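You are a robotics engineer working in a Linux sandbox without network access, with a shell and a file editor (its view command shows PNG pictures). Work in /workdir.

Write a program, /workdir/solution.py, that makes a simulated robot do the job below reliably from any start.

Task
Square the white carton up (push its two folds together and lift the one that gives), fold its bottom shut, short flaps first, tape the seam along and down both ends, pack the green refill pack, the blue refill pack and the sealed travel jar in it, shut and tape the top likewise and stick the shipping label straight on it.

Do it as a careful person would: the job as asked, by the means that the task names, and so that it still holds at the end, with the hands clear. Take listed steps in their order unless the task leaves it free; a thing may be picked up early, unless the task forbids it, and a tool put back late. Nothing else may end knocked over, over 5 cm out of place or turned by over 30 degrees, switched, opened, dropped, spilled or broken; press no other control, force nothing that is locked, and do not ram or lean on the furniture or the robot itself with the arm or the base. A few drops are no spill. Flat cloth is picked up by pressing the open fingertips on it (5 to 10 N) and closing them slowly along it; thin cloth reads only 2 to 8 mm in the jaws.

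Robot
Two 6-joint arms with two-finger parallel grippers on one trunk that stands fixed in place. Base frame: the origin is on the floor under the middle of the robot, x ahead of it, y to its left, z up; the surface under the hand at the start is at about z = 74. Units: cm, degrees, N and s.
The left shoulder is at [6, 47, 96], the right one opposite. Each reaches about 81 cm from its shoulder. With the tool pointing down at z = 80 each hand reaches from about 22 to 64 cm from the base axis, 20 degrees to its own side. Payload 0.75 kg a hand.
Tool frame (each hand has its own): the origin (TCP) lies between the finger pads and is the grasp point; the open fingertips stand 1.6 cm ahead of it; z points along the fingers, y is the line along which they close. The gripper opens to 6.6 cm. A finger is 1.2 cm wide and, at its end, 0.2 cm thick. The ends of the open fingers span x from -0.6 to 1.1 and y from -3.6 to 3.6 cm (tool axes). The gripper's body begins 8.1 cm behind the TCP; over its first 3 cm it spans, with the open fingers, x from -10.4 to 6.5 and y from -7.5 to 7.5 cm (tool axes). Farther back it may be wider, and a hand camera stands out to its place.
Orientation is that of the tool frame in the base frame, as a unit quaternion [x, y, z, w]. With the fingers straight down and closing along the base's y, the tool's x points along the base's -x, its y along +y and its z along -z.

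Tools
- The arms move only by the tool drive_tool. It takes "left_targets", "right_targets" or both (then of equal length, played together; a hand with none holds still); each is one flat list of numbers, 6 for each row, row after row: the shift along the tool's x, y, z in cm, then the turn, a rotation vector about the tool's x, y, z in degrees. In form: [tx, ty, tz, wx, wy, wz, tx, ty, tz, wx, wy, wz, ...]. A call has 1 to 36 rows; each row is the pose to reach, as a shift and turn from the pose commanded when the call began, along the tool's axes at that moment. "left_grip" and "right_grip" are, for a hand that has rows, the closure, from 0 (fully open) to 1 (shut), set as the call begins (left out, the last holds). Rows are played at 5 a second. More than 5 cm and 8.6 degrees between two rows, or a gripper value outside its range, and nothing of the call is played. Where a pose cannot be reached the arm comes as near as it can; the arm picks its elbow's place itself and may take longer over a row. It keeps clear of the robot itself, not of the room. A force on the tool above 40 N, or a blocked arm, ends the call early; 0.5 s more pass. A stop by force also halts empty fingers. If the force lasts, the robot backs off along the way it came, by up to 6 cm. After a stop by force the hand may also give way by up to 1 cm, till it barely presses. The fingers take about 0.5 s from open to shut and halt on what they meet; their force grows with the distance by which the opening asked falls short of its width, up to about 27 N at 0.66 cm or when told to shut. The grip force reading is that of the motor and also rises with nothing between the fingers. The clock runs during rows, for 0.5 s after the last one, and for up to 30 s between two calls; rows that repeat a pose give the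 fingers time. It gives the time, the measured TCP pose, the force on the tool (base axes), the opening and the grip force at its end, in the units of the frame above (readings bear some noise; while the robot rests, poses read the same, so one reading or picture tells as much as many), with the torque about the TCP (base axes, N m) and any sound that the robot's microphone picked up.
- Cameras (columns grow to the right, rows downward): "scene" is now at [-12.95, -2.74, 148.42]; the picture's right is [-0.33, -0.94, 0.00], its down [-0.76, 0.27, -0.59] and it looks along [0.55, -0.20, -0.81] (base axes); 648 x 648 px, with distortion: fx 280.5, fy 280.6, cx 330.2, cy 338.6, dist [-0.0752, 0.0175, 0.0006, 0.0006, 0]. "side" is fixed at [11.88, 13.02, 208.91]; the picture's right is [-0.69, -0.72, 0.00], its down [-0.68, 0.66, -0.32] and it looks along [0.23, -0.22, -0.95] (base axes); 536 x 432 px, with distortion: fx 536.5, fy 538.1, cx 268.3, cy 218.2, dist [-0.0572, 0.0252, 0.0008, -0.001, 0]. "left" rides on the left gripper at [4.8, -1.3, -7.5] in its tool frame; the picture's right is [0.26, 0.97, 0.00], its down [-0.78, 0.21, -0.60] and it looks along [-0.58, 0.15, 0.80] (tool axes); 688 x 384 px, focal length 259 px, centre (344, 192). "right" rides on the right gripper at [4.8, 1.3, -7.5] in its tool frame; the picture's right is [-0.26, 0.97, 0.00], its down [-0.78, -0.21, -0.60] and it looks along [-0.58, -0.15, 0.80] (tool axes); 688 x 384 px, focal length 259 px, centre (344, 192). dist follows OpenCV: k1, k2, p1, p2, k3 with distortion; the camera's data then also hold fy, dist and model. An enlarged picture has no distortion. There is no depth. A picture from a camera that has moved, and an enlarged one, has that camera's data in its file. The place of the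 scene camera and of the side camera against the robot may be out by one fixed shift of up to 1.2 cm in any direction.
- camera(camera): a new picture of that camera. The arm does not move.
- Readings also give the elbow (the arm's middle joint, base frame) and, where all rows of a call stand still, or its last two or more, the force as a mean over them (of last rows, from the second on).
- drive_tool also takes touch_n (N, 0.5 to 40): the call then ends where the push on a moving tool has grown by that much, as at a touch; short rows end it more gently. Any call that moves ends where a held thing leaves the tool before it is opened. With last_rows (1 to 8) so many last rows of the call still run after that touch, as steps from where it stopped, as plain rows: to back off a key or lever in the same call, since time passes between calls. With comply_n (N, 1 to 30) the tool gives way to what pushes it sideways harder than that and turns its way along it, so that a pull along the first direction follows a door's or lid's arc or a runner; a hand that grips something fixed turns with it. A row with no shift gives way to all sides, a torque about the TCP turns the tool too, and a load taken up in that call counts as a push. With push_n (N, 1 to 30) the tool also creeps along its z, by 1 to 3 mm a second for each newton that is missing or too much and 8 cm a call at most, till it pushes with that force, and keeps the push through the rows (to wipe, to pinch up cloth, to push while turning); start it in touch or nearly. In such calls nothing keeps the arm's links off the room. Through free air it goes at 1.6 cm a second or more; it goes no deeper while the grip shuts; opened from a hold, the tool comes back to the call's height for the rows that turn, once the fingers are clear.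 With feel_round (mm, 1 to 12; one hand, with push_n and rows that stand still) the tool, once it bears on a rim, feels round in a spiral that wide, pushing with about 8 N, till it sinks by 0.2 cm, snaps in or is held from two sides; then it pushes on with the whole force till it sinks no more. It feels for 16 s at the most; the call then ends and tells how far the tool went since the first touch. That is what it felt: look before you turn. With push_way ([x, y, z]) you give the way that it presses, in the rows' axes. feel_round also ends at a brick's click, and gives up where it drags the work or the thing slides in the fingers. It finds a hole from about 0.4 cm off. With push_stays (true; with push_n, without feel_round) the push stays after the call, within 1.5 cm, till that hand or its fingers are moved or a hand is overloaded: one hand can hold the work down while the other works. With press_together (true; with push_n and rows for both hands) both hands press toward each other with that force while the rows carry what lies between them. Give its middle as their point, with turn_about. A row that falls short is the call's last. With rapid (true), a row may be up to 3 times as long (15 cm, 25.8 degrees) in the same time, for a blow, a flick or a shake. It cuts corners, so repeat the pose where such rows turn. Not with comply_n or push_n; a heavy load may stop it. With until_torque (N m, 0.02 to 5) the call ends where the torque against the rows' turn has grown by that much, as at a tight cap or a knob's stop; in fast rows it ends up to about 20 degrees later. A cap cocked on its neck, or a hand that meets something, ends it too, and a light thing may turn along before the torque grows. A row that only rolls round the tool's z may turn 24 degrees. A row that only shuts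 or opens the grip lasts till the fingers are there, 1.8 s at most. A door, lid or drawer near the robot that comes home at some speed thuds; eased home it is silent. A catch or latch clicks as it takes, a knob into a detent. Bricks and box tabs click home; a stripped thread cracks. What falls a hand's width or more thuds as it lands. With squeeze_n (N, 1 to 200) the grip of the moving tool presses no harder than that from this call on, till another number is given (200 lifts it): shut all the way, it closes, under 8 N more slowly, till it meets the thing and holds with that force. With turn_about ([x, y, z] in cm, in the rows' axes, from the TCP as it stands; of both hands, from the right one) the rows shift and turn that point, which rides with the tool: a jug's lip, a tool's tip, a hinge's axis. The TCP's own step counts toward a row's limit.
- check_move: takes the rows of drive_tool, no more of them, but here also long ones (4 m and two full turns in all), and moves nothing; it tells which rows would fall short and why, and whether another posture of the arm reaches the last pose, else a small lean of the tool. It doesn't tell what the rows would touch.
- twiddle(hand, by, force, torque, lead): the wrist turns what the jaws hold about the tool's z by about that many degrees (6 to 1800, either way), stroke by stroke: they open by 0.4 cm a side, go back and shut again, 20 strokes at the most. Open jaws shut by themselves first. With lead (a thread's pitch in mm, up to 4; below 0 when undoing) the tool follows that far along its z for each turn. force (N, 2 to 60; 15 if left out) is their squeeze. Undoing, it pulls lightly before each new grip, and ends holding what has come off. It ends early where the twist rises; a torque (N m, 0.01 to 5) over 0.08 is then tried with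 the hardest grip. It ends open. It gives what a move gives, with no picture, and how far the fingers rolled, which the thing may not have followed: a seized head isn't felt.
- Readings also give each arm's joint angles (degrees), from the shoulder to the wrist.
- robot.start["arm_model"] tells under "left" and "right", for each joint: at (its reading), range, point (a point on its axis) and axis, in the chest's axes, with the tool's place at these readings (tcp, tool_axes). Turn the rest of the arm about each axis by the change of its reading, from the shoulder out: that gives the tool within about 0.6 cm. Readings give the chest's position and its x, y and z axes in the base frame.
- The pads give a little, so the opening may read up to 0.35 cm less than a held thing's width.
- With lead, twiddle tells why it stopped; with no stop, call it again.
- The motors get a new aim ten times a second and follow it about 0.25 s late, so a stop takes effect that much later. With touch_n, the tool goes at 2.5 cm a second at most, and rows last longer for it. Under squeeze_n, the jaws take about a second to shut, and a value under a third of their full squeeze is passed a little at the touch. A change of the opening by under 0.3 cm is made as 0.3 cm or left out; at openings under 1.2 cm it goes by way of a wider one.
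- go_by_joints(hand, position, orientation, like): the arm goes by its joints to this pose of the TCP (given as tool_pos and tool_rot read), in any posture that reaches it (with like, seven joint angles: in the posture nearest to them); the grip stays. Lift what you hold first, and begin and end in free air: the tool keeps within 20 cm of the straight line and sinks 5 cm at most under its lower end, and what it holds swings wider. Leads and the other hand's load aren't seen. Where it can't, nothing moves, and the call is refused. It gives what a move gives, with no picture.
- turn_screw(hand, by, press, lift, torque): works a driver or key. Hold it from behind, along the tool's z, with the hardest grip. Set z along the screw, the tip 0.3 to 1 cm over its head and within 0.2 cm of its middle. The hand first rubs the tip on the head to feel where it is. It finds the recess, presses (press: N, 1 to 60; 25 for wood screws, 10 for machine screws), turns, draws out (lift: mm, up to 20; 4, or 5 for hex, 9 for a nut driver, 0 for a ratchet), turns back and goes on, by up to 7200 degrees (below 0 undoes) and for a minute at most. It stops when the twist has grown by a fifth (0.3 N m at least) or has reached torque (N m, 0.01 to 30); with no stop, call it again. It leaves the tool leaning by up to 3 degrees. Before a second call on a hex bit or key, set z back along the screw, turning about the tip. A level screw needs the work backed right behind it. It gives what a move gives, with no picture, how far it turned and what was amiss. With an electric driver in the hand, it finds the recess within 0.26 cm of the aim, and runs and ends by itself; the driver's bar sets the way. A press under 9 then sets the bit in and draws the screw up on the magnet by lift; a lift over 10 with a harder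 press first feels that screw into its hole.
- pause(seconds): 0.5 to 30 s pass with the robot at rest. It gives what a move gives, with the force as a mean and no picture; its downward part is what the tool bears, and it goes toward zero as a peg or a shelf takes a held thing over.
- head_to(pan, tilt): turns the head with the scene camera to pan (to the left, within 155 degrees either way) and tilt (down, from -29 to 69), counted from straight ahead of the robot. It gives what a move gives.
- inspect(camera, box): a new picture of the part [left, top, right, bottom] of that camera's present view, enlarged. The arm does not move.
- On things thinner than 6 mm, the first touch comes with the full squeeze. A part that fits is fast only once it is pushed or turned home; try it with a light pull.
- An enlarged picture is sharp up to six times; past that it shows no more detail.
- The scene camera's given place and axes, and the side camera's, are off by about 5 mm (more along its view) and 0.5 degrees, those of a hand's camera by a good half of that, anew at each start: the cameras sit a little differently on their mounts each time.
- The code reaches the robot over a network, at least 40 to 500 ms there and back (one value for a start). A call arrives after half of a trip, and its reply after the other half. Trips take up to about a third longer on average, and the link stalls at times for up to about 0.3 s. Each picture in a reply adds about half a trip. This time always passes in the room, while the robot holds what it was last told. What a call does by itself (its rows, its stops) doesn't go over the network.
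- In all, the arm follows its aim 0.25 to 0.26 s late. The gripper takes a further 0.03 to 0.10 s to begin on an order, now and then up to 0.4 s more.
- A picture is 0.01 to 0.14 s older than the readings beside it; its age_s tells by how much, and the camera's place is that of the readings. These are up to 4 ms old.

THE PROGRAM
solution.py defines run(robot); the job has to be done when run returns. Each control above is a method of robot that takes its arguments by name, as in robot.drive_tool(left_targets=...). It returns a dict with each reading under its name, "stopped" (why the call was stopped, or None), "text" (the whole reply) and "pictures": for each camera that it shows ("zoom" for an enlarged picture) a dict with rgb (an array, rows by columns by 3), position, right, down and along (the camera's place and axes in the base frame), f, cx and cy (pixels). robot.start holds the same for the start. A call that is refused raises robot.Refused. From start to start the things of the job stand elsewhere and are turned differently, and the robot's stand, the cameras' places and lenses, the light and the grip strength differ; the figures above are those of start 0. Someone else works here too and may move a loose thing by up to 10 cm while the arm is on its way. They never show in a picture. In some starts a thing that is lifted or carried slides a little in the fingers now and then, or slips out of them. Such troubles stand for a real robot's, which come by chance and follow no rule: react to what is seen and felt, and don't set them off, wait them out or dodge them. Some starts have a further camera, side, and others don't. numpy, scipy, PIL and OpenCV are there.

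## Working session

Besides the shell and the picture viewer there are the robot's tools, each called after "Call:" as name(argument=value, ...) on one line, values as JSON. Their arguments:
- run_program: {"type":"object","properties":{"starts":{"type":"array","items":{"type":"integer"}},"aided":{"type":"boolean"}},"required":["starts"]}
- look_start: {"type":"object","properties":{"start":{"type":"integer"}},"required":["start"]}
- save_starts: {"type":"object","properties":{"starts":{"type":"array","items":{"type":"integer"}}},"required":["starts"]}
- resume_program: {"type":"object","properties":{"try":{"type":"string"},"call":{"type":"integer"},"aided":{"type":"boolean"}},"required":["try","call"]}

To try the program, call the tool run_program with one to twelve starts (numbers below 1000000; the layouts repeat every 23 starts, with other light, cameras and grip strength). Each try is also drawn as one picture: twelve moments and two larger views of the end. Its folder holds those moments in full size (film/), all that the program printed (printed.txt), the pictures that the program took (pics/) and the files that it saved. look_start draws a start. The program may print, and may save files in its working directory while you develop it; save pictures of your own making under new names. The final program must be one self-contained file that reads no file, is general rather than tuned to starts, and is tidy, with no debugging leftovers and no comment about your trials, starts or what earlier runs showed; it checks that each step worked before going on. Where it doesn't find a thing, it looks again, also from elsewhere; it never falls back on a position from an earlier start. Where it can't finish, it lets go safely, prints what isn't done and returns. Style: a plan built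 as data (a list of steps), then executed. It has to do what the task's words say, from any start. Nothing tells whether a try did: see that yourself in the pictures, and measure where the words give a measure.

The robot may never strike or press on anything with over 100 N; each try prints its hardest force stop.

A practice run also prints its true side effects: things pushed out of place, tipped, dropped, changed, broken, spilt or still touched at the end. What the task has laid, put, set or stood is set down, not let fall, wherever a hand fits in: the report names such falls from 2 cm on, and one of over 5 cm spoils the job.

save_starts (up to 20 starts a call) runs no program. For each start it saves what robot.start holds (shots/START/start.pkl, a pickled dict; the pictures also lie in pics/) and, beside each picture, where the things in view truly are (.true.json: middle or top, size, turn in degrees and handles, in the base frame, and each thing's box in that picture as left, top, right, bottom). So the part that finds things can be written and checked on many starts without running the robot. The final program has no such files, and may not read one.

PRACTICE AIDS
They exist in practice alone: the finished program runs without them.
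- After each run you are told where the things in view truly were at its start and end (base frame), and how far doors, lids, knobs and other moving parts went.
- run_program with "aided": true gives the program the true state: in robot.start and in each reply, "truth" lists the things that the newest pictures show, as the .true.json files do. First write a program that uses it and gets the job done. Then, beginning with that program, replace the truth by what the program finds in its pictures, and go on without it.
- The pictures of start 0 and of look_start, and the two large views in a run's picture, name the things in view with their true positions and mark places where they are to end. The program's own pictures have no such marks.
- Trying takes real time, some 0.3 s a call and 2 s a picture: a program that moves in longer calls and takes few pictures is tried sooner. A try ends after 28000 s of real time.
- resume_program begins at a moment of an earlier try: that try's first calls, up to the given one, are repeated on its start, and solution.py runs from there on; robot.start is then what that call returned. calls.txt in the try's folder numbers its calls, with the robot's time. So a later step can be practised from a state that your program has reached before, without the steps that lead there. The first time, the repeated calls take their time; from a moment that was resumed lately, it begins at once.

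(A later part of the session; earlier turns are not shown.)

```bash
cd /workdir && sed -n 900,1000p src/f_job.py; cat src/e_sight.py
```

```text
        driver, left, right = self.driver, self.left, self.right
        self.dab(2)
        driver.grip(left, 1.2)
        driver.nudge(left, self.top[:3, :3] @ (-5.5, 0, 0), step=0.6)
        driver.nudge(left, self.top[:3, :3] @ (-6, 0, 5), step=1)
        driver.park(left)
        for x in 4.3, 0, -2.2, -4.3:
            driver.nudge(right, 4 * Z)
            self.dab(x)
        self.clear_away(right)
        self.see_taped()
        place = self.top @ LABEL_SPOT
        self.stuck = self.find('label on the carton', STUCK_LABEL_MODEL, place, [(3, 3, 20)], 0.4)
        if strides(place, self.stuck, 2.5, 5) > 1:
            raise Trouble('the label is not straight')

    # ---- getting out of trouble

    def withdraw(self, arm):
        """Lift a hand off its work, put back what it holds, and park it."""
        driver, thing = self.driver, arm.thing
        if thing is None or arm.gap < 1.2:
            arm.unload()
            driver.grip(arm, max(arm.gap, 3))
        inward = unit((arm.shoulder - spot(arm.aim)) * (X + Y))
        lifts = np.array([shift(10 * Z + reach * inward) @ arm.aim for reach in (0, 3, 6, 10)])
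        if arm.pose[2, 3] < ON_FLAPS + 10 or arm.thing == 'gun':
            driver.line(arm, lifts[np.argmax(np.minimum(arm.ease(lifts), 0))], step=1)
        if arm.thing == 'gun':
            self.put_gun_back()
        elif arm.thing:
            self.set_down(arm, self.goods[thing])
        driver.park(arm)
        with suppress(Trouble):
            if thing == 'gun':
                self.see_gun()
            elif thing:
                self.see_item(thing)

    def recover(self):
        """Bring both hands to rest and look at the carton anew; tells whether the hands are at rest."""
        busy = [self.right, self.left]
        for arm in busy * 2:
            with suppress(*self.troubles):
                if arm in busy:
                    self.withdraw(arm)
                    busy.remove(arm)
        with suppress(*self.troubles):
            if 'unseen' not in self.driver.blocks:
                self.see_carton()
        return not busy


# ---------------------------------------------------------------- the plan
# Each step is what it does and its actions. After a trouble the hands let go, and the step begins anew.

def shutting(end):
    return [(f'fold the short flaps of the {end}', [(Job.fold_short_flaps,)]),
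            (f'shut and tape the {end}', [(Job.shut_long_flaps,), (Job.take_gun,), (Job.reach_wall,), (Job.tape_left_wall,),
                                          (Job.tape_top,), (Job.tape_right_wall,), (Job.put_gun_back,), (Job.check_tape,)])]


PLAN = [('find the things', [(Job.survey,)]),
        ('make room for the carton', [(Job.clear_goods,), (Job.clear_gun,)]),
        ('square the carton up', [(Job.square_up,)]),
        ('stand it with its bottom up', [(Job.stand_up,)]),
        *shutting('bottom'),
        ('turn it over', [(Job.turn_over,)]),
        ('spread its far flap', [(Job.spread_flap,)]),
        ('pack the green refill pack', [(Job.pack, 'green pack', -1)]),
        ('pack the blue refill pack', [(Job.pack, 'blue pack', 1)]),
        ('pack the travel jar', [(Job.pack, 'jar', 0)]),
        *shutting('top'),
        ('stick the label on', [(Job.take_label,), (Job.lay_label,), (Job.press_label,)])]
TRIES = 4


def carry_out(job, title, actions):
    """Tells whether the step was done."""
    for _ in range(TRIES):
        try:
            for action, *arguments in actions:
                action(job, *arguments)
            return True
        except job.troubles as trouble:
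            print(f'Could not {title}: {trouble}.')
            if not job.recover():
                break
    return False


def execute(job, plan):
    for number, (title, actions) in enumerate(plan):
        if not carry_out(job, title, actions):
            print('Not done:', '; '.join(title for title, _ in plan[number:]))
            return
    print('The carton is packed, taped and labelled.')


def run(robot):
    execute(Job(robot), PLAN)
# ---------------------------------------------------------------- seeing the things

class Sight:
    """Knows where the things are. Each see_ method looks anew and tells whether the thing has moved."""

    def __init__(self, robot):
        self.driver, self.eye = Driver(robot), Eye(robot)
        self.calibration = Calibration(self.driver, self.eye)
        self.goods, self.shear, self.flaps, self.stands = {}, 2, np.zeros(4), False

    def features(self, point, half=None, hand=None, masked=True):
        """Of the scene camera's picture about a point, or of the picture from a hand."""
        balls = np.concatenate([arm.balls(arm.pose, loaded=False) for arm in self.driver.arms])[:None if masked else 0]
        if hand is None:
            return Features(self.eye.look(point, half), point, balls, self.white)
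        view = self.eye.look_from(hand)
        grey = (view.grey > 0.45 * np.percentile(view.grey, 95)) & (np.ptp(view.rgb, axis=2) < 0.25 * view.grey)
        return Features(view, point, balls, np.percentile(view.rgb[grey], 35, axis=0))

    @staticmethod
    def locate(features, model, pose, spread):
        """Fit a rigid model that lies level, near this pose."""
        z, size = pose[2, 3], norm(model[:, :2]).mean()
        found = features.fit(lambda params: posed(levels(params, z), model),
                             (*spot(pose)[:2], heading(pose)), spread, (1, 1, 50 / size))
        return levels(found, z), features.quality(posed(levels(found, z), model))

    def find(self, name, model, pose, spreads, least):
        """Look for a thing ever more widely about this pose, and then closely where it seems to be."""
        size = norm(model[:, :2]).max()
        for spread in spreads:
            found, quality = self.locate(self.features(spot(pose), max(spread[:2]) + size), model, pose, spread)
            if max(spread[:2]) > 15:
                found, quality = self.locate(self.features(spot(found), 4 + size), model, found, (3, 3, min(15, spread[2])))
            if quality > least:
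                return found
        raise Trouble(f'the {name} is not to be seen')

    def see_table(self):
        """The table's colour, which stands for white, and its front and left edge."""
        view = self.eye.look(vec(40, 0, TABLE), 65)
        xs, ys = np.arange(16, 66, 0.2), np.arange(-60, 64, 0.2)
        rgb = view.at(view.pixel(np.dstack(np.broadcast_arrays(xs, ys[:, None], TABLE))))
        self.white = np.nanmedian(rgb[ys < 30][:, (xs > 32) & (xs < 38)], (0, 1))
        ahead = np.nanpercentile(rgb[ys < 30][:, xs < 38].mean(2), 75, axis=0)
        self.edge = xs[2 + np.argmax(ahead[4:] - ahead[:-4])]
        across = np.nanmedian(rgb[ys > 25][:, xs > self.edge].mean(2), axis=1)
        drops = np.nan_to_num(across[:-5] - across[5:])
        self.side_edge = ys[ys > 25][3 + np.argmax(drops > 0.5 * drops.max())]

    def see_all(self):
        self.see_table()
        blocks, middle = self.driver.blocks, self.edge + 18
        for name, half in GOODS.items():
            self.goods.setdefault(name, level(middle, 10, TABLE + half[2], 0))
            self.see_item(name, (24, 32))
        self.set_label(self.find('label', LABEL_MODEL, level(middle + 10, 8, TABLE + 7.5, 0), [(20, 22, 45)], 0.6))
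        self.gun = level(middle + 15, -62, TABLE + GUN_HEIGHT, 0)
        self.see_gun((24, 24, 45))
        self.gun_home = self.gun
        self.flat = level(middle, -18, TABLE, -80)
        self.see_lying((18, 18, 32))
        far = carry(self.flat, [(-END, 14, 0), (26, 14, 0)])
        front = max(min(far[:, 0].max() + 1, 62), self.edge + 38)
        blocks['leaflet'] = [(shift(front, far[:, 1].mean(), TABLE) @ spin(Y, 15) @ shift(15, 0, 14), vec(15, 26, 14))]
        blocks.pop('unseen', None)

    def set_label(self, label):
        self.label = label
        self.driver.blocks.update(feeder=[(label @ shift(2.6, 0, -3.8), FEEDER)], label=[(label, LABEL - 0.7)])

    def see_label(self):
        old = self.label
        self.set_label(self.find('label', LABEL_MODEL, old, [(12, 12, 30)], 0.6))
        return strides(old, self.label, 0.6, 5) > 1

    def see_held_label(self, label):
        """Where the label is that should hang at this pose, reckoned as if it lay flat."""
        tip = carry(label, -4.2 * X)

        def model(params):
            tilts = screw(0 * params[..., :3], params[..., [3, 4, 2]] * (X + Y))
            return posed(levels(params, tip[2]) @ tilts @ shift(4.2 * X), HANGING_LABEL_MODEL)

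        features = self.features(carry(label, -2 * Z), 11)
        found = features.fit(model, (*tip[:2], heading(label), 0, 0), (2, 2, 20, 5, 6), (1, 1, 7, 14, 7))
        self.quality = features.quality(model(found))
        return levels(found, tip[2]) @ shift(4.2 * X)

    def set_item(self, name, pose):
        self.goods[name] = pose
        self.driver.blocks[name] = [(pose, GOODS[name])]

    def see_item(self, name, reach=(12, 12)):
        old, turn = self.goods[name], 0 if name == 'jar' else 180
        self.set_item(name, self.find(name, GOODS_MODELS[name], old, [(*reach, turn), (35, 40, turn)], 0.55))
        return strides(old, self.goods[name], 0.5, 6) > 1

    def see_item_from(self, arm, name):
        """Tells whether the item lies under the hand."""
        old = self.goods[name]
        new, self.quality = self.locate(self.features(spot(old), hand=arm), GOODS_MODELS[name], old,
                                        (2, 2, 0 if name == 'jar' else 15))
        if self.quality > 0.42:
            self.set_item(name, new)
        return self.quality > 0.42

    def see_packed(self, name, end):
        """Where one of the goods is in the carton, in its axes, as the left hand sees it; None if it isn't at this end."""
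        old = self.top @ level(7 * end, 1.5, GOODS[name][2] - 11.6, 90)
        new, self.quality = self.locate(self.features(spot(old), hand=self.driver.left), GOODS_MODELS[name], old,
                                        (3, 3, 0 if name == 'jar' else 180))
        return inverse(self.top) @ new if self.quality > 0.42 else None

    def see_inside(self, name):
        """Whether the left hand sees the colour of one of the goods anywhere in the carton."""
        floor = patch(np.arange(-10, 10, 0.5), np.arange(-7, 7, 0.5), -8, GOODS_COLOURS[name])
        return self.features(carry(self.top, -8 * Z), hand=self.driver.left).values(posed(self.top, floor)).sum() > 10

    def set_gun(self, gun):
        self.gun = gun
        self.driver.blocks['gun'] = [(gun @ shift(-8, 5, 0), vec(9.6, 6.7, GUN_HEIGHT)),
                                     (gun @ shift(-23.5, 3.8, 0), vec(6, 1.8, 1.8))]

    def see_gun(self, spread=(12, 12, 40)):
        self.set_gun(self.find('tape gun', LYING_GUN_MODEL, self.gun, [spread, (30, 30, 60), (30, 45, 180)], 0.5))

    def see_gun_from(self, arm):
        """Tells whether the gun lies under the hand."""
        new, self.quality = self.locate(self.features(carry(self.gun, (-14, 5, 0)), hand=arm), LYING_GUN_MODEL,
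                                        self.gun, (2.5, 2.5, 6))
        if self.quality > 0.42:
            self.set_gun(new)
        return self.quality > 0.42

    def set_hold(self, hold):
        self.hold = hold
        self.driver.right.load = placed(hold, GUN_BALLS)

    def see_held_gun(self, slip):
        """Finds how the gun sits in the right hand; `slip` is how far it may have slid there.

        Its distance from the camera is that at which its handle lies between the jaws.
        """
        arm = self.driver.right
        gun, grip = arm.pose @ self.hold, spot(inverse(self.hold)) * (X + Z) + GUN_GRIP * Y
        middle = carry(gun, (-10, 5, -2.5))
        features = self.features(middle, 16, masked=False)
        sight = frame(middle, middle - features.view.eye, gun[:3, 0])
        ray = sight[:3, 2] @ gun[:3, :3]
        trust = ray / vec(slip, 0.4, slip) ** 2

        def moved(params):
            poses = sight @ screw(params[..., :3] * (X + Y), params[..., [3, 4, 2]]) @ inverse(sight) @ gun
            depth = (spot(inverse(poses) @ arm.pose) - grip) @ trust / (ray @ trust)
            poses[..., :3, 3] += depth[..., None] * sight[:3, 2]
            return poses

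        found = np.zeros(5)
        for spread in (4.5, 4.5, 15, 12, 7), (0.5, 0.5, 2, 4, 4):
            found = features.fit(lambda params: posed(moved(params), HELD_GUN_MODEL), found, spread, (1, 1, 8, 12, 15))
        self.quality = features.quality(posed(moved(found), HELD_GUN_MODEL))
        if self.quality < 0.4:
            raise Trouble('the tape gun is not to be seen in the hand')
        self.set_hold(inverse(arm.pose) @ moved(found))

    def fit_carton(self, features, shape, start, spread, steps):
        """Fit the carton; shape(parameters) gives its pose and its panels."""
        for _ in range(2):
            pose, panels = shape(np.asarray(start, float))
            shown = in_view(carton_model(panels)[:, :3], carry(inverse(pose), features.view.eye), panels)

            def model(params, layout=CARTON_LAYOUT[shown]):
                poses, panels = shape(params)
                return posed(poses, carton_model(panels, layout))

            start = features.fit(model, start, spread, steps)
            spread = np.minimum(spread, np.asarray(steps) * 1.5)
        return start, features.quality(model(start))

    def set_lying(self, flat, shear):
        self.flat, self.shear, self.stands = flat, shear, False
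        lean, height = SIDE * cos(shear), SIDE * sin(shear) + CARD / 2
        self.driver.blocks['carton'] = [(flat @ shift(lean, 0, height), vec(END + abs(lean) + 0.2, WALL + FLAP, height))]

    @staticmethod
    def lying_shape(params):
        shear = params[..., 3]
        middle = spin(X, 90 + 0 * shear)
        middle[..., 0, 3], middle[..., 2, 3] = 7.5 * cos(shear), CARD + 7.5 * sin(shear)
        return levels(params, TABLE) @ middle, carton_panels(shear, np.zeros(4), np.zeros(4))

    def see_lying(self, spread=(11, 11, 25), give=0):
        """`give` is by how much the walls' angle may have changed."""
        old, best = self.flat, (None, 0)
        searches = [(self.shear, spread, give, 0.45)] + [(shear, (24, 24, 40), 25, 1) for shear in (10, 45, 85)]
        for k, (shear, spread, give, enough) in enumerate(searches):
            if k < 2:
                features = self.features(carry(old, (SIDE * cos(shear), 0, SIDE * sin(shear))), 18 + max(spread[:2]))
            found = self.fit_carton(features, self.lying_shape, (*spot(old)[:2], heading(old), shear), (*spread, give), (1, 1, 4, 4))
            best = max(best, found, key=lambda fit: fit[1])
            if best[1] > enough:
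                break
        found, self.quality = best
        if self.quality < 0.25:
            raise Trouble('the carton is not to be seen')
        self.set_lying(levels(found, TABLE), max(found[3], 2))
        return strides(old, self.flat, 1, 4) > 1

    @property
    def spread(self):
        return self.flaps[3] < -15

    def set_standing(self, top):
        self.top, self.stands = top, True
        height = FLAP * max(cos(self.flaps).max(), 0.05)
        self.driver.blocks['carton'] = [(top @ shift(0, 0, height - 14), vec(END + 0.5, SIDE + 0.5, 14))]
        if self.spread:
            self.driver.blocks['carton'].append((top @ shift(0, SIDE, 0) @ spin(X, -45) @ shift(0, 0, FLAP / 2), vec(END, 1, FLAP / 2)))

    def standing_shape(self, params):
        lower = np.full(4, 0 if self.top[2, 3] > ON_BOTTOM + 1 else 90)
        return levels(params, self.top[2, 3] - WALL), carton_panels(params[..., 3], np.minimum(params[..., 4:], 120), lower)

    def see_standing(self, spread=(11, 11, 25), give=(30, 30, 30, 30)):
        """`give` is by how much the angles of the left, right, near and far flap may have changed.

        A carton that may have moved by over 5 cm is also looked for more widely.
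        """
        old, best = self.top, (None, 0)
        for spread in [spread] + [(16, 16, 45)] * (spread[0] > 5):
            found = self.fit_carton(self.features(carry(old, -3 * Z), 19 + max(spread[:2])), self.standing_shape,
                                    (*spot(old)[:2], heading(old), self.shear, *self.flaps),
                                    (*spread, 15 * (self.shear != 90), *give), (1, 1, 4, 6, 8, 8, 8, 8))
            best = found if found[1] > best[1] + 0.08 else best
            if best[1] > 0.4:
                break
        found, self.quality = best
        if self.quality < 0.25:
            raise Trouble('the carton is not to be seen')
        self.shear, self.flaps = found[3], np.minimum(found[4:], 120)
        self.set_standing(levels(found, old[2, 3]))
        return strides(old, self.top, 1, 4) > 1

    def tell_stance(self):
        """Whether the carton that was just seen standing rather lies."""
        standing, top = self.quality, self.top
        with suppress(Trouble):
            self.see_lying((16, 16, 45))
        if self.quality < standing + 0.1:
            self.set_standing(top)

    def see_carried(self, axis):
        """The open carton between both hands, near this pose of the line through them; it may have rolled about it."""
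        def pose(params):
            return axis @ screw(params[..., [3, 0, 0]] * (X + Y), params[..., [1, 1, 2]] * (X + Z))

        def shape(params):
            return pose(params) @ shift(-3 * Z), carton_panels(90 + 0 * params[..., 0], np.zeros(4), np.full(4, 90))

        found, self.quality = self.fit_carton(self.features(spot(axis), 24), shape, np.zeros(4), (5, 50, 8, 2), (1, 5, 4, 1))
        return pose(found)

    def see_seam(self):
        """Follows the shut carton while it is taped; tells up to which x the tape lies on the seam."""
        features = self.features(carry(self.top, -2 * Z), 18)
        top, self.quality = self.locate(features, SHUT_MODEL, self.top, (2.2, 2.2, 7))
        if self.quality > 0.47:
            self.set_standing(top)
        return self.tape_end(features, self.top, SEAM_TAPE)[0]

    def see_wall_tape(self, arm):
        """How far down its end wall the tape reaches, as the hand there sees it."""
        wall = self.top @ spin(Z, 180 * (arm.side > 0))
        return -self.tape_end(self.features(carry(wall, (END, 0, -3)), hand=arm, masked=False), wall, WALL_TAPE)[2]

    @staticmethod
    def tape_end(features, pose, rows):
        """The place of the first row of probes in which no tape shows, or of the last row."""
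        laid = features.values(posed(pose, rows.reshape(-1, 8))).reshape(len(rows), -1).max(1) > 0.5
        return rows[np.argmin(np.r_[laid[:-1], False]), 0, :3]

    def see_taped(self, spread=(11, 11, 25)):
        old, top = self.top, self.find('taped carton', TAPED_MODEL, self.top, [spread, (15, 15, 40)], 0.45)
        self.flaps = np.full(4, 90.0)
        self.set_standing(top)
        return strides(old, top, 1, 4) > 1

    def see_carton(self):
        """Looks for the carton in whatever state it was left."""
        if not self.stands:
            return self.see_lying(give=45)
        if self.flaps.min() > 80:
            with suppress(Trouble):
                return self.see_taped()
        return self.see_standing(give=np.r_[60 * (self.flaps[:2] < 89), 60, 60])
```

```bash
cd /workdir && cat src/d_model.py src/e_ways.py; cat dv.sh dev/s1.py; cat dev/aid.py
```

```text
# ---------------------------------------------------------------- the things

END, SIDE = 11.175, 7.675          # from the carton's middle to the middle of its end and side walls
WALL, FLAP, CARD = 6.05, 7.6, 0.35  # half the walls' height, the flaps' length, the card's thickness
ON_FLAPS, ON_BOTTOM = TABLE + 2 * WALL + FLAP, TABLE + 2 * WALL + CARD / 2
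GOODS = {'green pack': vec(5.75, 2.6, 2), 'blue pack': vec(5.75, 2.6, 2), 'jar': vec(2.8, 2.8, 5.1)}
FEEDER, LABEL = vec(6, 6, 3.7), vec(5.7, 3.8, 0)

# The gun's axes: x runs from the handle to the nose, y toward the roll; the origin is in the roller.
GUN_GRIP, GUN_HEIGHT = vec(-22.7, 3.8, 0), 2.9
GUN_BALLS = np.array([(x, 3.8, 0, 2) for x in (-28.5, -25, -21.5, -18)] + [(0, 0, z, 1.4) for z in (-1.6, 1.6)]
                     + [(-10.55 + 2.8 * cos(a), 6.2 + 2.8 * sin(a), 0, 3.1) for a in range(0, 360, 60)] + [(-4, 2, 0, 3)])


def tube_balls(shears):
    """Balls along the rims of the lying carton, from the middle of the wall that it lies on."""
    return np.array([(x + up * 2 * SIDE * cos(shear), y, 0.5 + up * 2 * SIDE * sin(shear), 0.3)
                     for shear, x, y, up in product(shears, np.linspace(-END, END, 5), (-13.6, -7, 0, 7, 13.6),
                                                    (0, 0.33, 0.67, 1))])


def box_balls(half, middle=(0, 0, 0)):
    """Small balls all over a box."""
    grid = product(*[np.linspace(-h, h, 2 + int(h / 2.5)) for h in half])
    return np.array([(*(np.array(point) + middle), 0.3) for point in grid])


def placed(pose, balls):
    points = carry(pose, balls[:, :3])
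    return np.concatenate([points, np.broadcast_to(balls[:, 3:], points.shape[:-1] + (1,))], -1)


def pack_model(colour):
    return np.concatenate([outline(rectangle(*GOODS['green pack'])),
                           patch((-5.4, -4, -2.3), (-2.2, -1.2, 1.2, 2.2), 2, colour, 2),
                           patch((-1.4, 0.5, 3, 5.4), (-2.3, 0, 2.3), 2, LIGHT)])


GOODS_COLOURS = {'green pack': GREEN, 'blue pack': BLUE, 'jar': YELLOW}
GOODS_MODELS = {
    'green pack': pack_model(GREEN), 'blue pack': pack_model(BLUE),
    'jar': np.concatenate([ring(0, 0, 5.1, 0.4, YELLOW, 2), ring(0, 0, 5.1, 1.05, YELLOW, 2), ring(0, 0, 5.1, 1.3, EDGE),
                           ring(0, 0, 5.1, 1.8, TAN), ring(0, 0, 5.1, 2.85, EDGE, 0.5)])}
LABEL_MODEL = np.concatenate([outline(rectangle(*LABEL)), patch(np.linspace(-5.3, 5.3, 8), (-3.5, 3.5), 0, LIGHT, 1.5),
                              patch(np.linspace(-3, 6.4, 8), (-4.5, 4.5), 0, DARK, 1.5),
                              patch([6.4], (-3, -1, 1, 3), 0, DARK, 1.5)])
HANGING_LABEL = [(-5.5, 0.65), (-2.15, -1.05), (3.7, -5.9)]
HANGING_LABEL_MODEL = outline([(x, s * LABEL[1], z) for s in (1, -1) for x, z in HANGING_LABEL[::s]])
STUCK_LABEL_MODEL = np.concatenate([outline(rectangle(*LABEL)), patch(np.linspace(-5.2, 5.2, 8), (-3.4,), 0, LIGHT),
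                                    patch(np.linspace(-4.2, 4.2, 8), (-1.8, 0, 1.8), 0, BUSY, 0.5)])
SHUT_MODEL = np.concatenate([outline(rectangle(END + 0.1, SIDE + 0.15, 0.15)),
                             *[stroke((x, -SIDE, 0), (x, -SIDE, -11), 10) for x in (-END - 0.15, END + 0.15)]])
SEAM_TAPE = patch(np.linspace(-10.5, 10.5, 22), np.linspace(-2.2, 2.2, 12), 0.2, TAN).reshape(22, 12, 8)
WALL_TAPE = probes([[(END + 0.2, y, -z) for y in (-1, 0, 1)] for z in np.arange(0.5, 9, 0.25)], TAN)
TAPED_MODEL = np.concatenate([
    SHUT_MODEL, outline(rectangle(END + 0.2, 2.4, 0.2)),
    patch(np.linspace(-10.8, 10.8, 14), (-1.8, 1.8), 0.2, TAN), patch((-12, 12), (-1.5, 0, 1.5), 0.2, TAN, -2),
    patch(np.linspace(-10.8, 10.8, 14), (-3.1, 3.1), 0.2, TAN, -1)])
LYING_GUN_MODEL = np.concatenate([
    ring(-10.55, 6.2, 2.5, 5.4, EDGE), ring(-10.55, 6.2, 2.5, 3.7, EDGE), ring(-10.55, 6.2, 2.5, 4.6, TAN),
    ring(-10.55, 6.2, 2.5, 2.6, BLUE), ring(0, 0, 2.7, 1.2, EDGE, 2), ring(0, 0, 2.7, 0.7, DARK, 2),
    patch(np.linspace(-29, -17.5, 10), (3.2, 4.4), 1.5, BLUE, 1.5),
    patch(np.linspace(-29, -19, 8), (1.8, 7.2), 1.5, BLUE, -1)])
HELD_GUN_MODEL = np.concatenate([
    outline([(x, y, -3.1) for x, y in ((-17.55, 2.25), (-17.55, 7.75), (-7.2, 7.9), (0.7, 1), (0.1, -0.2), (-4.35, 1))]),
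    ring(-10.25, 6.35, -2.55, 5.45, EDGE, 1.5, (22, 160)), ring(-10.25, 6.35, -2.55, 3.7, EDGE, 1, (30, 152)),
    ring(-10.25, 6.35, 2.5, 5.45, EDGE, 1, (100, 170)), ring(-10.25, 6.35, 0, 5.45, TAN, 1, (110, 170)),
    ring(-10.25, 6.35, -2.55, 4.6, TAN, 0.7, (30, 152)), patch((-21, -20, -19), (3.4, 4.2), -1.5, BLUE)])


def carton_panels(shear, upper, lower):
    """The corner and the two sides of each wall and flap, about the carton's middle.

    `upper` and `lower` are the angles of the left, right, near and far flap at each end.
    """
    along = 11 * X + np.zeros(np.shape(shear) + (3,))
    across = 7.5 * np.stack([cos(shear), sin(shear), 0 * shear], -1)
    panels = []
    for k, (middle, half) in enumerate(((-along, across), (along, -across), (-across, -along), (across, along))):
        out = np.cross(Z, unit(half))
        middle, reach = middle + out * CARD / 2, WALL - 0.4 * (k < 2)
        panels.append((middle - half - reach * Z, 2 * half, 2 * reach * Z + 0 * half))
        half = half - 0.3 * unit(half)
        for up, angles in ((Z, upper), (-Z, lower)):
            angle = np.asarray(angles)[..., k, None]
            panels.append((middle - half + reach * up, 2 * half, FLAP * (up * cos(angle) - out * sin(angle))))
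    return np.moveaxis(np.array(panels), (0, 1), (-3, -2))


def carton_layout():
    """The carton's probes: on which panel each lies, where, along which of its sides, its kind and weight."""
    rows = []
    for panel in range(12):
        count, wall = (7 if panel < 6 else 10), panel % 3 == 0
        for s in (np.arange(count) + 0.5) / count:
            rows += [] if wall else [(panel, s, 0, 1, EDGE, 0.6), (panel, s, 1, 1, EDGE, 1.2)]
        for t in (np.arange(7 if wall else 4) + 0.5) / (7 if wall else 4):
            rows += [(panel, s, t, 2, EDGE, 1) for s in ((0,) if wall else (0, 1))]
        rows += [(panel, s, t, 1, BUSY, -0.7) for s in (0.2, 0.4, 0.6, 0.8) for t in (0.33, 0.67)]
    return np.array(rows)


CARTON_LAYOUT = carton_layout()


def carton_model(panels, layout=CARTON_LAYOUT):
    own = panels[..., layout[:, 0].astype(int), :, :]
    points = own[..., 0, :] + layout[:, 1:2] * own[..., 1, :] + layout[:, 2:3] * own[..., 2, :]
    return probes(points, layout[:, 4], layout[:, 5], unit(np.where(layout[:, 3:4] == 1, own[..., 1, :], own[..., 2, :])))


def in_view(points, eye, panels):
    """Whether no panel stands between the eye and each point."""
    rays = unit(eye - points)[:, None, :, None] + np.zeros((len(panels), 1, 1))
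    sides = np.broadcast_to(np.swapaxes(panels[:, 1:], 1, 2), rays.shape[:-1] + (2,))
    offsets = (points[:, None] - panels[:, 0])[..., None]
    s, t, distance = np.moveaxis(np.linalg.solve(np.concatenate([sides, -rays], -1), offsets)[..., 0], -1, 0)
    return ~((np.abs(s - 0.5) < 0.52) & (np.abs(t - 0.5) < 0.52) & (distance > 0.45)).any(1)


# ---------------------------------------------------------------- the ways of the hands
# A way is a list of key poses in the frame of the thing worked on; most come as several ways to choose from.


def holds(name, offsets=(0, 3.5, -3.5), tilts=(0, 20, -20, 40, -40)):
    """Ways to hold one of the goods, in its own axes."""
    depth = GOODS[name][2] - 2.2
    turns, offsets = (range(0, 360, 30), [0]) if name == 'jar' else ((0, 180), offsets)
    return np.array([spin(Z, turn) @ shift(x, 0, depth + 1) @ spin(Y, -tilt) @ tool((0, 0, -1), -Z, Y)
                     for x, tilt, turn in product(offsets, tilts, turns)])


DRAG = tool((8, 0, 1.3), -Z, X)
STOP = either([tool((x, 0, z), (sin(50), 0, -cos(50)), X) for x, z in ((-10.2, 0.15), (-12.8, 0.15), (-17, 3))], (0, 20, -20))
LIPS, HANGING_LIPS = (np.array([shift(0, -11.3, 2 * SIDE + CARD / 2) @ spin(Z, swing) @ spin(X, -dip) @ frame(0 * Z, Y, up)
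                                for swing, up in product((25, 10, 40, -5, 52), (Z, -Z))]) for dip in (15, 5))


def at_fold(x, z, tilt=30):
    """The leading corner of the shut fingertips at this place."""
    return tool((x + 0.6 * cos(tilt), 0, z - 0.6 * sin(tilt)), (-sin(tilt), 0, -cos(tilt)), -Y)


def astride_fold(shear, above=0.0):
    """One fingertip of the open hand on the upper wall, the other behind the right one."""
    x, z = 11 + 15 * cos(shear), 2 * CARD + 15 * sin(shear)
    behind = np.interp(shear, (62, 90, 120, 145), (-1.2, 0.35, 1.9, 3.2))
    return tool((x + behind - 3.0, 0, z - 1.4 + above), (-sin(25), 0, -cos(25)), X)


def short_flap(end, flare=0.0):
    """Ways for the open hand to fold the short flap of one end (-1 left, 1 right) down, and to pinch it."""
    def way(lean):
        tips = [(13.4 + flare, 11), (13.3 + flare, 6), (10.6, 4.6), (9, 3), (7.6, 1), (7.2, -0.8), (7.4, -2.7)]
        gaps = [OPEN] * len(tips) + [0.8]
        across = vec(end * cos(lean), 0, -sin(lean))
        return [tool(vec(end * x, 0, z) + across * gap / 2, (-end * sin(lean), 0, -cos(lean)), X)
                for (x, z), gap in zip(tips + [(END - 0.5, -2.7)], gaps)]

    leans = (0, 8, 16, 22) if end < 0 else (0,)
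    return np.concatenate([either(way(lean)) @ shift(-1.2, 0, 0) for lean in leans])


def astride(tip, out, lean=22):
    """The open hand with one fingertip at this place, the other farther `out` and lower: behind a wall."""
    return tool(vec(*tip) + (out * cos(lean) - Z * sin(lean)) * OPEN / 2, -out * sin(lean) - Z * cos(lean), out)


def far_flap(spread):
    """The way that folds the far flap, from upright or from spread outward."""
    keys = [(15.2, 2.6, 12), (13.8, 2.8, 12), (12, 4.7, 10)] if spread else [(11.3, 6.8, 3)]
    keys += [(9.4, 5.9, 7), (6.5, 5.8, 12), (4.3, 4.8, 17), (2.6, 2.8, 22), (1.6, 0.5, 22)]
    return np.array([[astride((7, y, z), Y, lean) for y, z, lean in keys]])


LEFT_STOP = either([astride((x, 0, z), -X) for x, z in ((-7.5, 6), (-7, 1.2), (-5.3, 1.2), (-5.3, 0.3))])
NEAR_FLAP = np.array([[slanted((3, y, z), 35, dip if z < 3 else 35)
                       for y, z in ((-11.5, 7.3), (-9, 6.7), (-4, 6), (-1.8, 4.8), (-1.3, 2), (-2, -0.8))] for dip in (35, 44)])
NEAR_STOP = np.array([slanted((6, -y, 2.4), 35, 35) for y in (8.6, 7, 6, 7, 8)])
SEAM = np.array([[slanted((x, y, z), 26, dip) for y, z in ((-1, 8), (0, 5.2), (1.2, 2.8), (1.5, 1.2), (1.5, 0.5))]
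                 for x, dip in ((3.5, 29), (4, 37))])


def end_press(end, way):
    """Ways for a level hand to come up to an end wall, press on it, roll the carton over one way, and let go."""
    keys = [(3, 0, 0), (-1.1, 0, 0), (-1.1, 6, 0), (-1.1, 8, 60), (-1.1, 8, 120), (-1.1, 5, 180), (-1.1, -1.4, 180), (3, -0.7, 180)]
    way = [shift(end * (END + out), 0, z - WALL - 3) @ spin(X, way * roll) @ tool(0 * Z, -end * X, Z) for out, z, roll in keys]
    return np.array([rolled(way, roll + slant) for slant in (0, 20, -20, 35, -35) for roll in (0, 180)])


NEAR_PINCH = np.array([[tool((-1, -SIDE, z), (sin(20), 0, -cos(20)), -Y) for z in (11, 1.5)]])
FLARE = np.array([[tool((1, y, z), (-sin(35), 0, -cos(35)), Y) for y, z in
                   [(5, 11), (5.5, 5.5)] + [(SIDE + 5.7 * sin(a), 5.7 * cos(a) - a / 70) for a in (10, 30, 50, 66, 82)]]])
PEEK = tool((-3, 0, 11), (sin(20), -sin(12), -1), -X)


def packed(name, end, above=0.0):
    """Where one of the goods is let go: a pack leans, so that the hand's rail stays inside the carton."""
    _, width, height = GOODS[name]
    if not end:
        return level(0, 2.2, height - 11.95 + above, 90)
    return shift(6.6 * end, 0.9, width * sin(27) + height * cos(27) - 11.55 + above) @ spin(Y, -27 * end) @ spin(Z, 90)


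def packing_holds(name):
    return holds(name, [1.7], [17])


PITCH = 25
TAPING = [(-15, -3, 15), (-9, -6.5, 9), (-9, 0, 18), (0, 1.4, 27), (11, 1.4, 30), (12.6, 0, 85), (12.6, -7, 85), (13.5, -7, 30)]


def gun_at(x, z, lean):
    """The gun with its roller at this place over the seam, its handle leaning to the right."""
    return frame((x, 0, z), Y, (-cos(lean), 0, sin(lean)))


def lean_at(x):
    """How far the gun leans while it rolls along the top."""
    return np.interp(x, (-8, 0, 3), (20, 26, 32))


def gun_hold(pitch):
    """The hand on the gun's handle, in the gun's axes; at pitch 0 the fingers point to the nose."""
    return frame(GUN_GRIP, (cos(pitch), 0, sin(pitch)), Y)


def wall_view(end):
    """Poses from which a hand's camera sees an end wall between the open fingers."""
    return np.array([[spin(Z, swing, end * END * X) @ tool((end * (END + 7), 0, 1), (-end * sin(lean), 0, -cos(lean)), -end * Y)]
                     for swing, lean in product((0, 15, -15), (20, 35, 5))])


def end_hold(end):
    """Ways for a slanted hand to come up to an end wall and press on it."""
    return np.concatenate([either([tool((end * (END + out), 0, -4.5), (-end * sin(lean), 0, -cos(lean)), Y) for out in (3, -1.2)])
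                           for lean in (55, 40, 70)])


def on_top(end):
    """Ways for a hand to come down on the shut carton near one end."""
    return np.concatenate([either([tool((8.5 * end, 0, z), (-end * sin(lean), 0, -cos(lean)), Y) for z in (4, 0)])
                           for lean in (30, 45, 60)])


LABEL_SPOT = shift(0, 2.9, 0.3)


def label_pinch(swing, x=0.0, z=0.0, pitch=25):
    """The hand on the label's near end, one finger under it; swung, it comes more from the left."""
    return shift(x - 4.2, 0, z) @ spin(Y, pitch) @ spin(Z, -swing) @ tool(0 * Z, X, -Z)


def label_approach(swing):
    return [shift(-back * cos(swing), back * sin(swing), 0) @ label_pinch(swing) for back in (4.5, 0)]


def label_laying(swing):
    """The way that lays the hanging label down about its far end, and draws the finger out from under it."""
    keys = [(2, 8.5), *[(9.9 - 9.8 * cos(a), 9.8 * sin(a)) for a in (36, 25, 14, 4)], (-4.8, 0.6)]
    return np.array([label_pinch(swing, x, z, 30 - 5 * (z > 8)) for x, z in keys])


def dabbing(x, z):
    return tool((x, 0, z), (-sin(25), 0, -cos(25)), Y)

#!/bin/bash
# dv.sh steps.py [run mark]
cat src/[a-f]*.py dev/aid.py "$1" > solution.py; python3 -m py_compile solution.py || exit
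[ -n "$2" ] && ./res.sh $2 $3
exit 0
LOUD=()
QUIET=1
import pickle,base64,time,json,io,zlib
from PIL import Image
np.set_printoptions(precision=1,suppress=True,linewidth=170)
tell=print
def print(*a):
    if not globals().get('QUIET'): tell(*a)
    with open('log.txt','a') as f: tell(*a,file=f)
class Count:
    def __init__(s,r,n=0): s._r=r; s.n=n; s.start=r.start; s.Refused=r.Refused; s.T={}; s.time=r.start['time']; s.note(r.start)
    def note(s,r):
        s.time=r.get('time',s.time); s.fresh=r.get('truth') or []; s.seen=s.time if s.fresh and r.get('pictures') else None
        for t in s.fresh: s.T[t['name'].replace('white carton ','')]=dict(t,time=s.time)
    def __getattr__(s,k):
        f=getattr(s._r,k)
        def g(**kw):
            s.n+=1; r=f(**kw); s.note(r)
            ex=[l for l in r.get('text','').split('\n') if 'heard' in l or 'reach' in l]
            if (r.get('stopped') and 'as was asked' not in r['stopped']) or ex: print('   [%d %s]'%(s.n,k),(r.get('stopped') or '').replace('the force on the tool passed its limit','F').replace('stopped in ','')[:70],[e[:110] for e in ex])
            if 0: print('   push',[(h[0],r[h+'_contact_force']) for h in('left','right') if h+'_targets' in kw],[l[:200] for l in r['text'].split('\n') if 'push' in l])
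            return r
        return g
def P(T): return '(%.1f %.1f %.1f y%.0f)'%(*spot(T),heading(T))
def rep(j,tag,*arms):
    for a in arms or j.driver.arms: print('  ',tag,a.name[0],'tip',carry(a.pose,TIP),'err',spot(a.pose)-spot(a.aim),'F',a.force,'w',a.gap,'ease %.1f'%a.ease(a.pose))
def truth(j):
    r=j.driver.robot; T={}; j.packs={}
    for c in('scene','side')[:1 if globals().get('QUIET') else 2]:
        try:
            if not globals().get('QUIET') or r.seen!=r.time: r.camera(camera=c)
        except Exception: continue
        for t in r.fresh:
            T[t['name'].replace('white carton ','')]=t
            if t['name']=='refill pack': j.packs[tuple(t['centre'])]=t
    return T
def snap(j,name,point=None,half=22):
    if point is None: point=spot(j.top) if hasattr(j,'top') else carry(j.flat,(6,0,5))
    v=j.eye.look(point,half); j.k=getattr(j,'k',0)+1; n='v%03d_%s'%(j.k,name); Image.fromarray(np.asarray(v.picture['rgb'])).save(n+'.png')
    meta=dict(pic={k:x for k,x in v.picture.items() if k!='rgb'},fix=j.eye.fix,truth=j.driver.robot.fresh,arms=[(a.name,a.pose,a.gap,a.load) for a in j.driver.arms],state={k:x for k,x in j.__dict__.items() if k in('flat','top','shear','gun','goods','edge','hold')},blocks=j.driver.blocks)
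    pickle.dump(meta,open(n+'.pkl','wb')); return v
def angles(T): return ' '.join('%s=%d'%(''.join(x[0] for x in n.split()),t['now']) for n,t in sorted(T.items()) if 'now' in t)
def tube(T):
    """centre, u along front wall, v toward top flaps, shear"""
    g=lambda n:np.array(T[n]['centre']) if n in T else None
    w=[n for n in('left wall','right wall','back wall') if n in T]
    th=T[w[0]]['now'] if w[0]!='back wall' else 180-T[w[0]]['now']; v=-unit(T[w[0]]['axis'])
    n=[n for n in T if n.endswith('flap') and n.startswith(('front','back'))][0]
    u=unit(T[n]['axis'])*(1 if n.startswith('front')==('top' in n) else -1); e=u*cos(th)+np.cross(u,v)*sin(th)
    M=[c+d for c,d in((g('white carton'),e*7.5+np.cross(u,v)*.175),(g('back wall'),-e*7.5-np.cross(u,v)*.175)) if c is not None]
    if not M: M=[c+d for c,d in((g('left wall'),u*END),(g('right wall'),-u*END)) if c is not None]
    return np.mean(M,0),u,v,th
def true_gun(j,T):
    t=T['blue tape gun']; H=np.array(t['handles'][0]); d=unit(np.array(t['centre'])-H)
    y0=j.right.pose[:3,1] if len(j.right.load) or t['tilt']>3 else np.cross(Z,d); y0=unit(y0-d*(d@y0)); best=None
    for y1 in(y0,-y0):
      for ph in np.arange(-15,15.1,0.25):
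        y=spin(d,ph)[:3,:3]@y1; a=d*cos(10.5)-y*sin(10.5); bb=y*cos(10.5)+d*sin(10.5); n=np.cross(a,bb)
        e=wrap(atan(a[1],a[0])-t['yaw'])**2*(a[0]**2+a[1]**2)+(np.degrees(np.arccos(np.clip(n[2],-1,1)))-t['tilt'])**2+0.003*ph*ph+(50 if bb[1]<0 else 0)
        if best is None or e<best[0]: best=(e,a,bb,n)
    e,a,bb,n=best; return frame(H+a*23.15-bb*3.8,n,bb)
def tcar(j):
    T=truth(j)
    try:
        M,u,v,th=tube(T); return M,u,v,th,T
    except Exception: return None,None,None,None,T
LOG=[]
_play=Driver.play
def play(d,paths,*a,**k):
    r=_play(d,paths,*a,**k)
    for arm in paths:
        if not arm.adrift: LOG.append((arm.name,arm.sent,arm.read,arm.force,np.array(d.reply[arm.name+'_ft_torque']),len(arm.load)))
    if getattr(d,'loud',0): print('     [%d]'%d.robot.n,*['%s tip %s err %s F %s w %.1f'%(a.name[0],carry(inverse(d.ref())@a.pose,TIP),(spot(a.pose)-spot(a.aim))@d.ref()[:3,:3],a.force@d.ref()[:3,:3],a.gap) for a in paths],'' if r else 'STOP')
    return r
Driver.play=play
def loud(j,on=1): j.driver.loud=on; Driver.ref=lambda d:j.top if hasattr(j,'top') else j.flat
class Aided(Job):
    def see_item_from(j,arm,name):
        old=j.goods[name]; r=Job.see_item_from(j,arm,name); print('   v%d hand'%j.keep('hand'),name,P(old),'->',P(j.goods[name]),'q %.2f'%j.quality); return r
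    def features(j,*a,**k):
        f=Job.features(j,*a,**k); j.lastview=f.view; j.lastf=f; return f
    def keep(j,name,T=None):
        v=j.lastview; j.k=getattr(j,'k',0)+1; n='v%03d_%s'%(j.k,name); Image.fromarray(np.asarray(v.picture['rgb'])).save(n+'.png')
        meta=dict(pic={k:x for k,x in v.picture.items() if k!='rgb'},fix=j.eye.fix,truth=T,arms=[(a.name,a.pose,a.gap,a.load) for a in j.driver.arms],state={k:x for k,x in j.__dict__.items() if isinstance(x,(np.ndarray,float,int,dict))},blocks=j.driver.blocks)
        pickle.dump(meta,open(n+'.pkl','wb')); return j.k
    def see_all(j):
        Job.see_all(j); print('edge %.1f %.1f'%(j.edge,j.side_edge),'gun',P(j.gun),'label',P(j.label),[P(g) for g in j.goods.values()])
    def see_item(j,name,*a):
        old=j.goods[name]; m=Job.see_item(j,name,*a)
        if m and not a: print('   moved',name,P(old),P(j.goods[name]))
        return m
    def see_lying(j,*a,**kw):
        try: return Job.see_lying(j,*a,**kw)
        finally:
            M,u,v,th,T=tcar(j); k=j.keep('lying',T); s=''
            if M is not None: C=M-u*7.5*cos(th); s='true (%.1f %.1f y%.0f) z %.1f sh %.0f'%(C[0],C[1],atan(u[1],u[0]),M[2],th)
            print('   v%d lying'%k,P(j.flat),'sh %.0f q %.2f'%(j.shear,j.quality),s)
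    def see_standing(j,*a,**kw):
        try: return Job.see_standing(j,*a,**kw)
        finally:
            M,u,v,th,T=tcar(j); k=j.keep('top',T); s=''
            if M is not None:
                up=v*np.sign(v[2]); u=u*np.sign(u@j.top[:3,0]); O=M+up*WALL; e='bottom' if v[2]<0 else 'top'
                s='true (%.1f %.1f y%.0f) z %.1f tilt %.0f sh %.0f '%(O[0],O[1],atan(u[1],u[0]),O[2],np.degrees(np.arccos(min(1,up[2]))),th)+angles({n:t for n,t in T.items() if e in n})
            print('   v%d top'%k,P(j.top),'sh %.0f'%j.shear,j.flaps.round(),'q %.2f'%j.quality,s)
def gunrep(j,T,G=None):
    if 'blue tape gun' not in T: return None,'gun unseen'
    G=true_gun(j,T); h=inverse(G)@j.right.pose; g=inverse(j.top)@G
    return G,'grip %s pitch %.0f off %.1f %.1f | roller %s lean %.0f tilt %.1f yaw %.1f'%(spot(h),atan(h[2,2],h[0,2]),np.degrees(np.arcsin(h[0,1])),np.degrees(np.arcsin(h[2,1])),spot(g),atan(-g[0,0],-g[2,0]),np.degrees(np.arcsin(g[2,2])),np.degrees(np.arcsin(g[0,2])))
def shot(j,name,half=22):
    T=truth(j); G,s=gunrep(j,T); j.lastview=j.eye.look(carry(G,(-4,0,0)) if G is not None else spot(j.top),half); j.truegun=G if G is not None else np.eye(4); print('   v%d'%j.keep(name,T),name,s+boxrep(j,T))
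Aided.shot=shot
def _sgf(j,arm):
    old=j.gun; r=Job.see_gun_from(j,arm); k=j.keep('hand'); T=truth(j); print('   v%d hand gun'%k,P(old),'->',P(j.gun),'q %.2f'%j.quality,'true',P(true_gun(j,T)) if 'blue tape gun' in T else ''); return r
Aided.see_gun_from=_sgf
def _shg(j,*a):
    try: Job.see_held_gun(j,*a)
    finally:
        T=truth(j); G,s=gunrep(j,T); j.truegun=G if G is not None else np.eye(4); g=j.right.pose@j.hold; h=inverse(j.hold)
        print('   v%d held'%j.keep('held',T),'q %.2f'%j.quality,'err',(spot(g)-spot(j.truegun))@j.top[:3,:3],s)
Aided.see_held_gun=_shg
def boxrep(j,T):
    try: M,u,v,th=tube(T)
    except Exception: return ''
    up=v*np.sign(v[2]); u=u*np.sign(u@j.top[:3,0]); O=carry(inverse(j.top),M+up*WALL); e='bottom' if v[2]<0 else 'top'
    return ' || box %s y%.0f t%.0f '%(O,wrap(atan(u[1],u[0])-heading(j.top)),np.degrees(np.arccos(min(1,up[2]))))+angles({n:t for n,t in T.items() if e in n and n[0] in 'fb'})
def say(j,k):
    T=truth(j); print(np.round(k,1) if not isinstance(k,str) else k,'fk',spot(inverse(j.top)@j.right.pose@j.hold),gunrep(j,T)[1][5:].replace(' tilt',' t').replace(' yaw',' y')+boxrep(j,T),j.driver.reply['right_ft_torque'][0])
Aided.say=say
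def items(j,T=None):
    T=truth(j); out=[]
    for t in list(j.packs.values())+[T[n] for n in T if 'jar' in n]:
        c=carry(inverse(j.top),t['centre'])
        if abs(c[0])<16 and abs(c[1])<12: out.append('%s y%.0f t%.0f'%(c,wrap(t['yaw']-heading(j.top),180),t.get('tilt',0)))
    return ' | '.join(sorted(set(out)))+boxrep(j,T)
def _lo(j,place):
    n=j.driver.robot.n; g=Job.lower(j,place); print('   lowered in',j.driver.robot.n-n,'calls, off',spot(j.left.pose-g)@j.top[:3,:3],'aside',spot(inverse(j.top)@g-place),'F',j.left.force); return g
Aided.lower=_lo
def _sp(j,name,place):
    r=Job.see_packed(j,name,place); print('   v%d'%j.keep('peek'),name,'q %.2f'%j.quality,r is not None and P(r),'inside',j.see_inside(name),'true',items(j)); return r
Aided.see_packed=_sp
def _st(j,*a):
    try: return Job.see_taped(j,*a)
    finally:
        T=truth(j); f=j.lastf; print('   v%d taped'%j.keep('taped',T),P(j.top),'q %.2f'%f.quality(posed(j.top,TAPED_MODEL)),j.tape_end(f,j.top,SEAM_TAPE)[0],boxrep(j,T))
Aided.see_taped=_st
def _ss(j):
    r=Job.see_seam(j); T=truth(j); print('   v%d seam'%j.keep('seam',T),P(j.top),'q %.2f laid %.1f'%(j.quality,r),boxrep(j,T)); return r
Aided.see_seam=_ss
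def _sw(j,arm):
    r=Job.see_wall_tape(j,arm); print('   v%d wall'%j.keep('wall'),arm.name,r); return r
Aided.see_wall_tape=_sw
def _sc(j,a):
    r=Job.see_carried(j,a); M,u,v,th,T=tcar(j); print('   v%d carried'%j.keep('carried',T),'q %.2f'%j.quality,spot(inverse(a)@r),turn_of(inverse(a)@r),'true',None if M is None else (carry(inverse(a),M+3*v*np.sign(v[2])),v@a[:3,:3]*57)); return r
Aided.see_carried=_sc
def labrep(j,T):
    t=T.get('shipping label')
    if not t: return 'label unseen'
    try:
        M,u,v,th=tube(T); up=v*np.sign(v[2]); u=u*np.sign(u@j.top[:3,0]); top=frame(M+up*WALL,up,np.cross(up,u))
    except Exception: top=j.top
    return 'true %s yaw %.1f tilt %s z %s'%(carry(inverse(top),t['centre']),wrap(t['yaw']+90-heading(top),180),t['tilt'],t['foot_top_z'])
def _shl(j,l):
    r=Job.see_held_label(j,l); T=truth(j); print('   v%d held label'%j.keep('label',T),'q %.2f'%j.quality,P(inverse(l)@r),labrep(j,T)); return r
Aided.see_held_label=_shl
def say_label(j,s):
    T=truth(j); print('   v%d stuck'%j.keep('stuck',T),P(inverse(j.top)@s),'q %.2f'%j.lastf.quality(posed(s,STUCK_LABEL_MODEL)),labrep(j,T))
def _pl(j):
    try: Job.press_label(j)
    finally:
        if hasattr(j,'stuck'): say_label(j,j.stuck)
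Aided.press_label=_pl
def note_(j,tag):
    M,u,v,th,T=tcar(j); print('    ',tag,M,th,*[(a.name[0],carry(inverse(j.flat)@a.pose,TIP),a.force) for a in j.driver.arms])
Aided.note_=note_
def mark(j,i):
    r=j.driver.robot; keep=j.calibration.sightings,j.eye.whole; j.driver.robot=j.eye.robot=None; j.calibration.sightings=[]
    w=j.eye.whole=View(dict(j.eye.whole.picture,rgb=np.zeros((648,648,3),np.uint8)),j.eye.fix); reply=j.driver.reply; j.driver.reply={k:x for k,x in reply.items() if k not in('pictures','truth')}
    own=lambda o:{k:x for k,x in o.__dict__.items() if k not in('driver','eye','calibration','left','right','arms','whole','robot','sightings','touches','troubles') and not isinstance(x,(View,Arm,Features))}
    st=dict(n=r.n,i=i,job=own(j),driver=own(j.driver),left=own(j.left),right=own(j.right),eye=own(j.eye),pic={k:x for k,x in w.picture.items() if k!='rgb'})
    pickle.dump(st,open('mark_%s.pkl'%i,'wb')); j.driver.robot=j.eye.robot=r; j.calibration.sightings,j.eye.whole=keep; j.driver.reply=reply
def begin(robot,cls):
    if 'RESUME' not in globals(): return cls(Count(robot)),0
    st=pickle.loads(base64.b64decode(RESUME)); r=Count(robot,st['n']); j=cls.__new__(cls); j.__dict__.update(st['job'])
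    d=j.driver=Driver.__new__(Driver); d.__dict__.update(st['driver']); d.robot=r; d.left,d.right=d.arms=j.left,j.right=Arm('left'),Arm('right'); j.left.__dict__.update(st['left']); j.right.__dict__.update(st['right'])
    e=j.eye=Eye.__new__(Eye); e.__dict__.update(st['eye']); e.robot=r; e.whole=View(dict(st['pic'],rgb=np.zeros((648,648,3),np.uint8)),e.fix); j.calibration=Calibration(d,e)
    d.blocks={n:b if isinstance(b,list) else [b] for n,b in d.blocks.items()}
    if 'gun' in d.blocks: j.set_gun(j.gun)
    j.troubles=Trouble,robot.Refused,ValueError; j.__dict__.setdefault('gun_home',j.gun); j.__dict__.setdefault('stands',hasattr(j,'top'))
    if 'sag' not in st['left']: j.left.sag=j.right.sag=vec(0,.55,.35,0,0,0)
    return j,st['i']
def run_plan(j,i0):
    import traceback
    plan=[]; n=0; skip=[i0]
    def wrapped(i,name):
        def act(j,*args):
            if i<skip[0]: return
            skip[0]=0; t0=time.process_time(); loud(j,name in globals().get('LOUD',()))
            try: getattr(j,name)(*args)
            except Exception as e:
                m=('TROUBLE',i+1,name,args,repr(e)[:150],[(f.name,f.lineno) for f in traceback.extract_tb(e.__traceback__)[1:]][-3:],'call',j.driver.robot.n); print(*m)
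                if globals().get('QUIET'): tell(*m)
                rep(j,'at'); snap(j,'trouble',point=None if hasattr(j,'flat') else vec(40,0,74),half=35); raise
            mark(j,i+1); print('#%d %s done: call %d t=%.0f cpu %.0f margin %.1f rss %d'%(i+1,name,j.driver.robot.n,j.driver.robot.time,time.process_time()-t0,getattr(j,'margin',0),__import__('resource').getrusage(0).ru_maxrss//1024))
        return act
    for title,actions in PLAN:
        new=[(wrapped(n+k,a[0].__name__),*a[1:]) for k,a in enumerate(actions) if n+k<globals().get('UPTO',99)]; n+=len(actions)
        if new: plan.append((title,new))
    execute(j,plan); tell('end',j.driver.robot.n,open('log.txt').read().split('\n')[-2][:100])
def _wd(j,arm):
    try: Job.withdraw(j,arm); print('   withdrawn',arm.name)
    except Exception as e:
        import traceback; print('   WITHDRAW',arm.name,repr(e)[:100],[(f.name,f.lineno) for f in traceback.extract_tb(e.__traceback__)[1:]][-3:]); raise
Aided.withdraw=_wd
def run(robot):
    j,i0=begin(robot,Aided); loud(j,0)
    if 'STEPS' not in globals(): return run_plan(j,globals().get('FROM',i0))
    for i,(name,*args) in list(enumerate(STEPS))[i0:]:
        t0=time.process_time(); loud(j,name in globals().get('LOUD',()))
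        try: (getattr(j,name) if hasattr(j,name) else lambda *a:globals()[name](j,*a))(*args)
        except Exception as e:
            import traceback; m=('TROUBLE',i,name,args,repr(e),[(f.name,f.lineno) for f in traceback.extract_tb(e.__traceback__)[1:]][-4:],'call',j.driver.robot.n); print(*m)
            if globals().get('QUIET'): tell(*m)
            rep(j,'at'); snap(j,'trouble',point=None if hasattr(j,'flat') else vec(40,0,74),half=35); return
        mark(j,i+1); print('#%d %s done: call %d t=%.0f cpu %.0f margin %.1f rss %d'%(i+1,name,j.driver.robot.n,j.driver.robot.time,time.process_time()-t0,getattr(j,'margin',0),__import__('resource').getrusage(0).ru_maxrss//1024))
```

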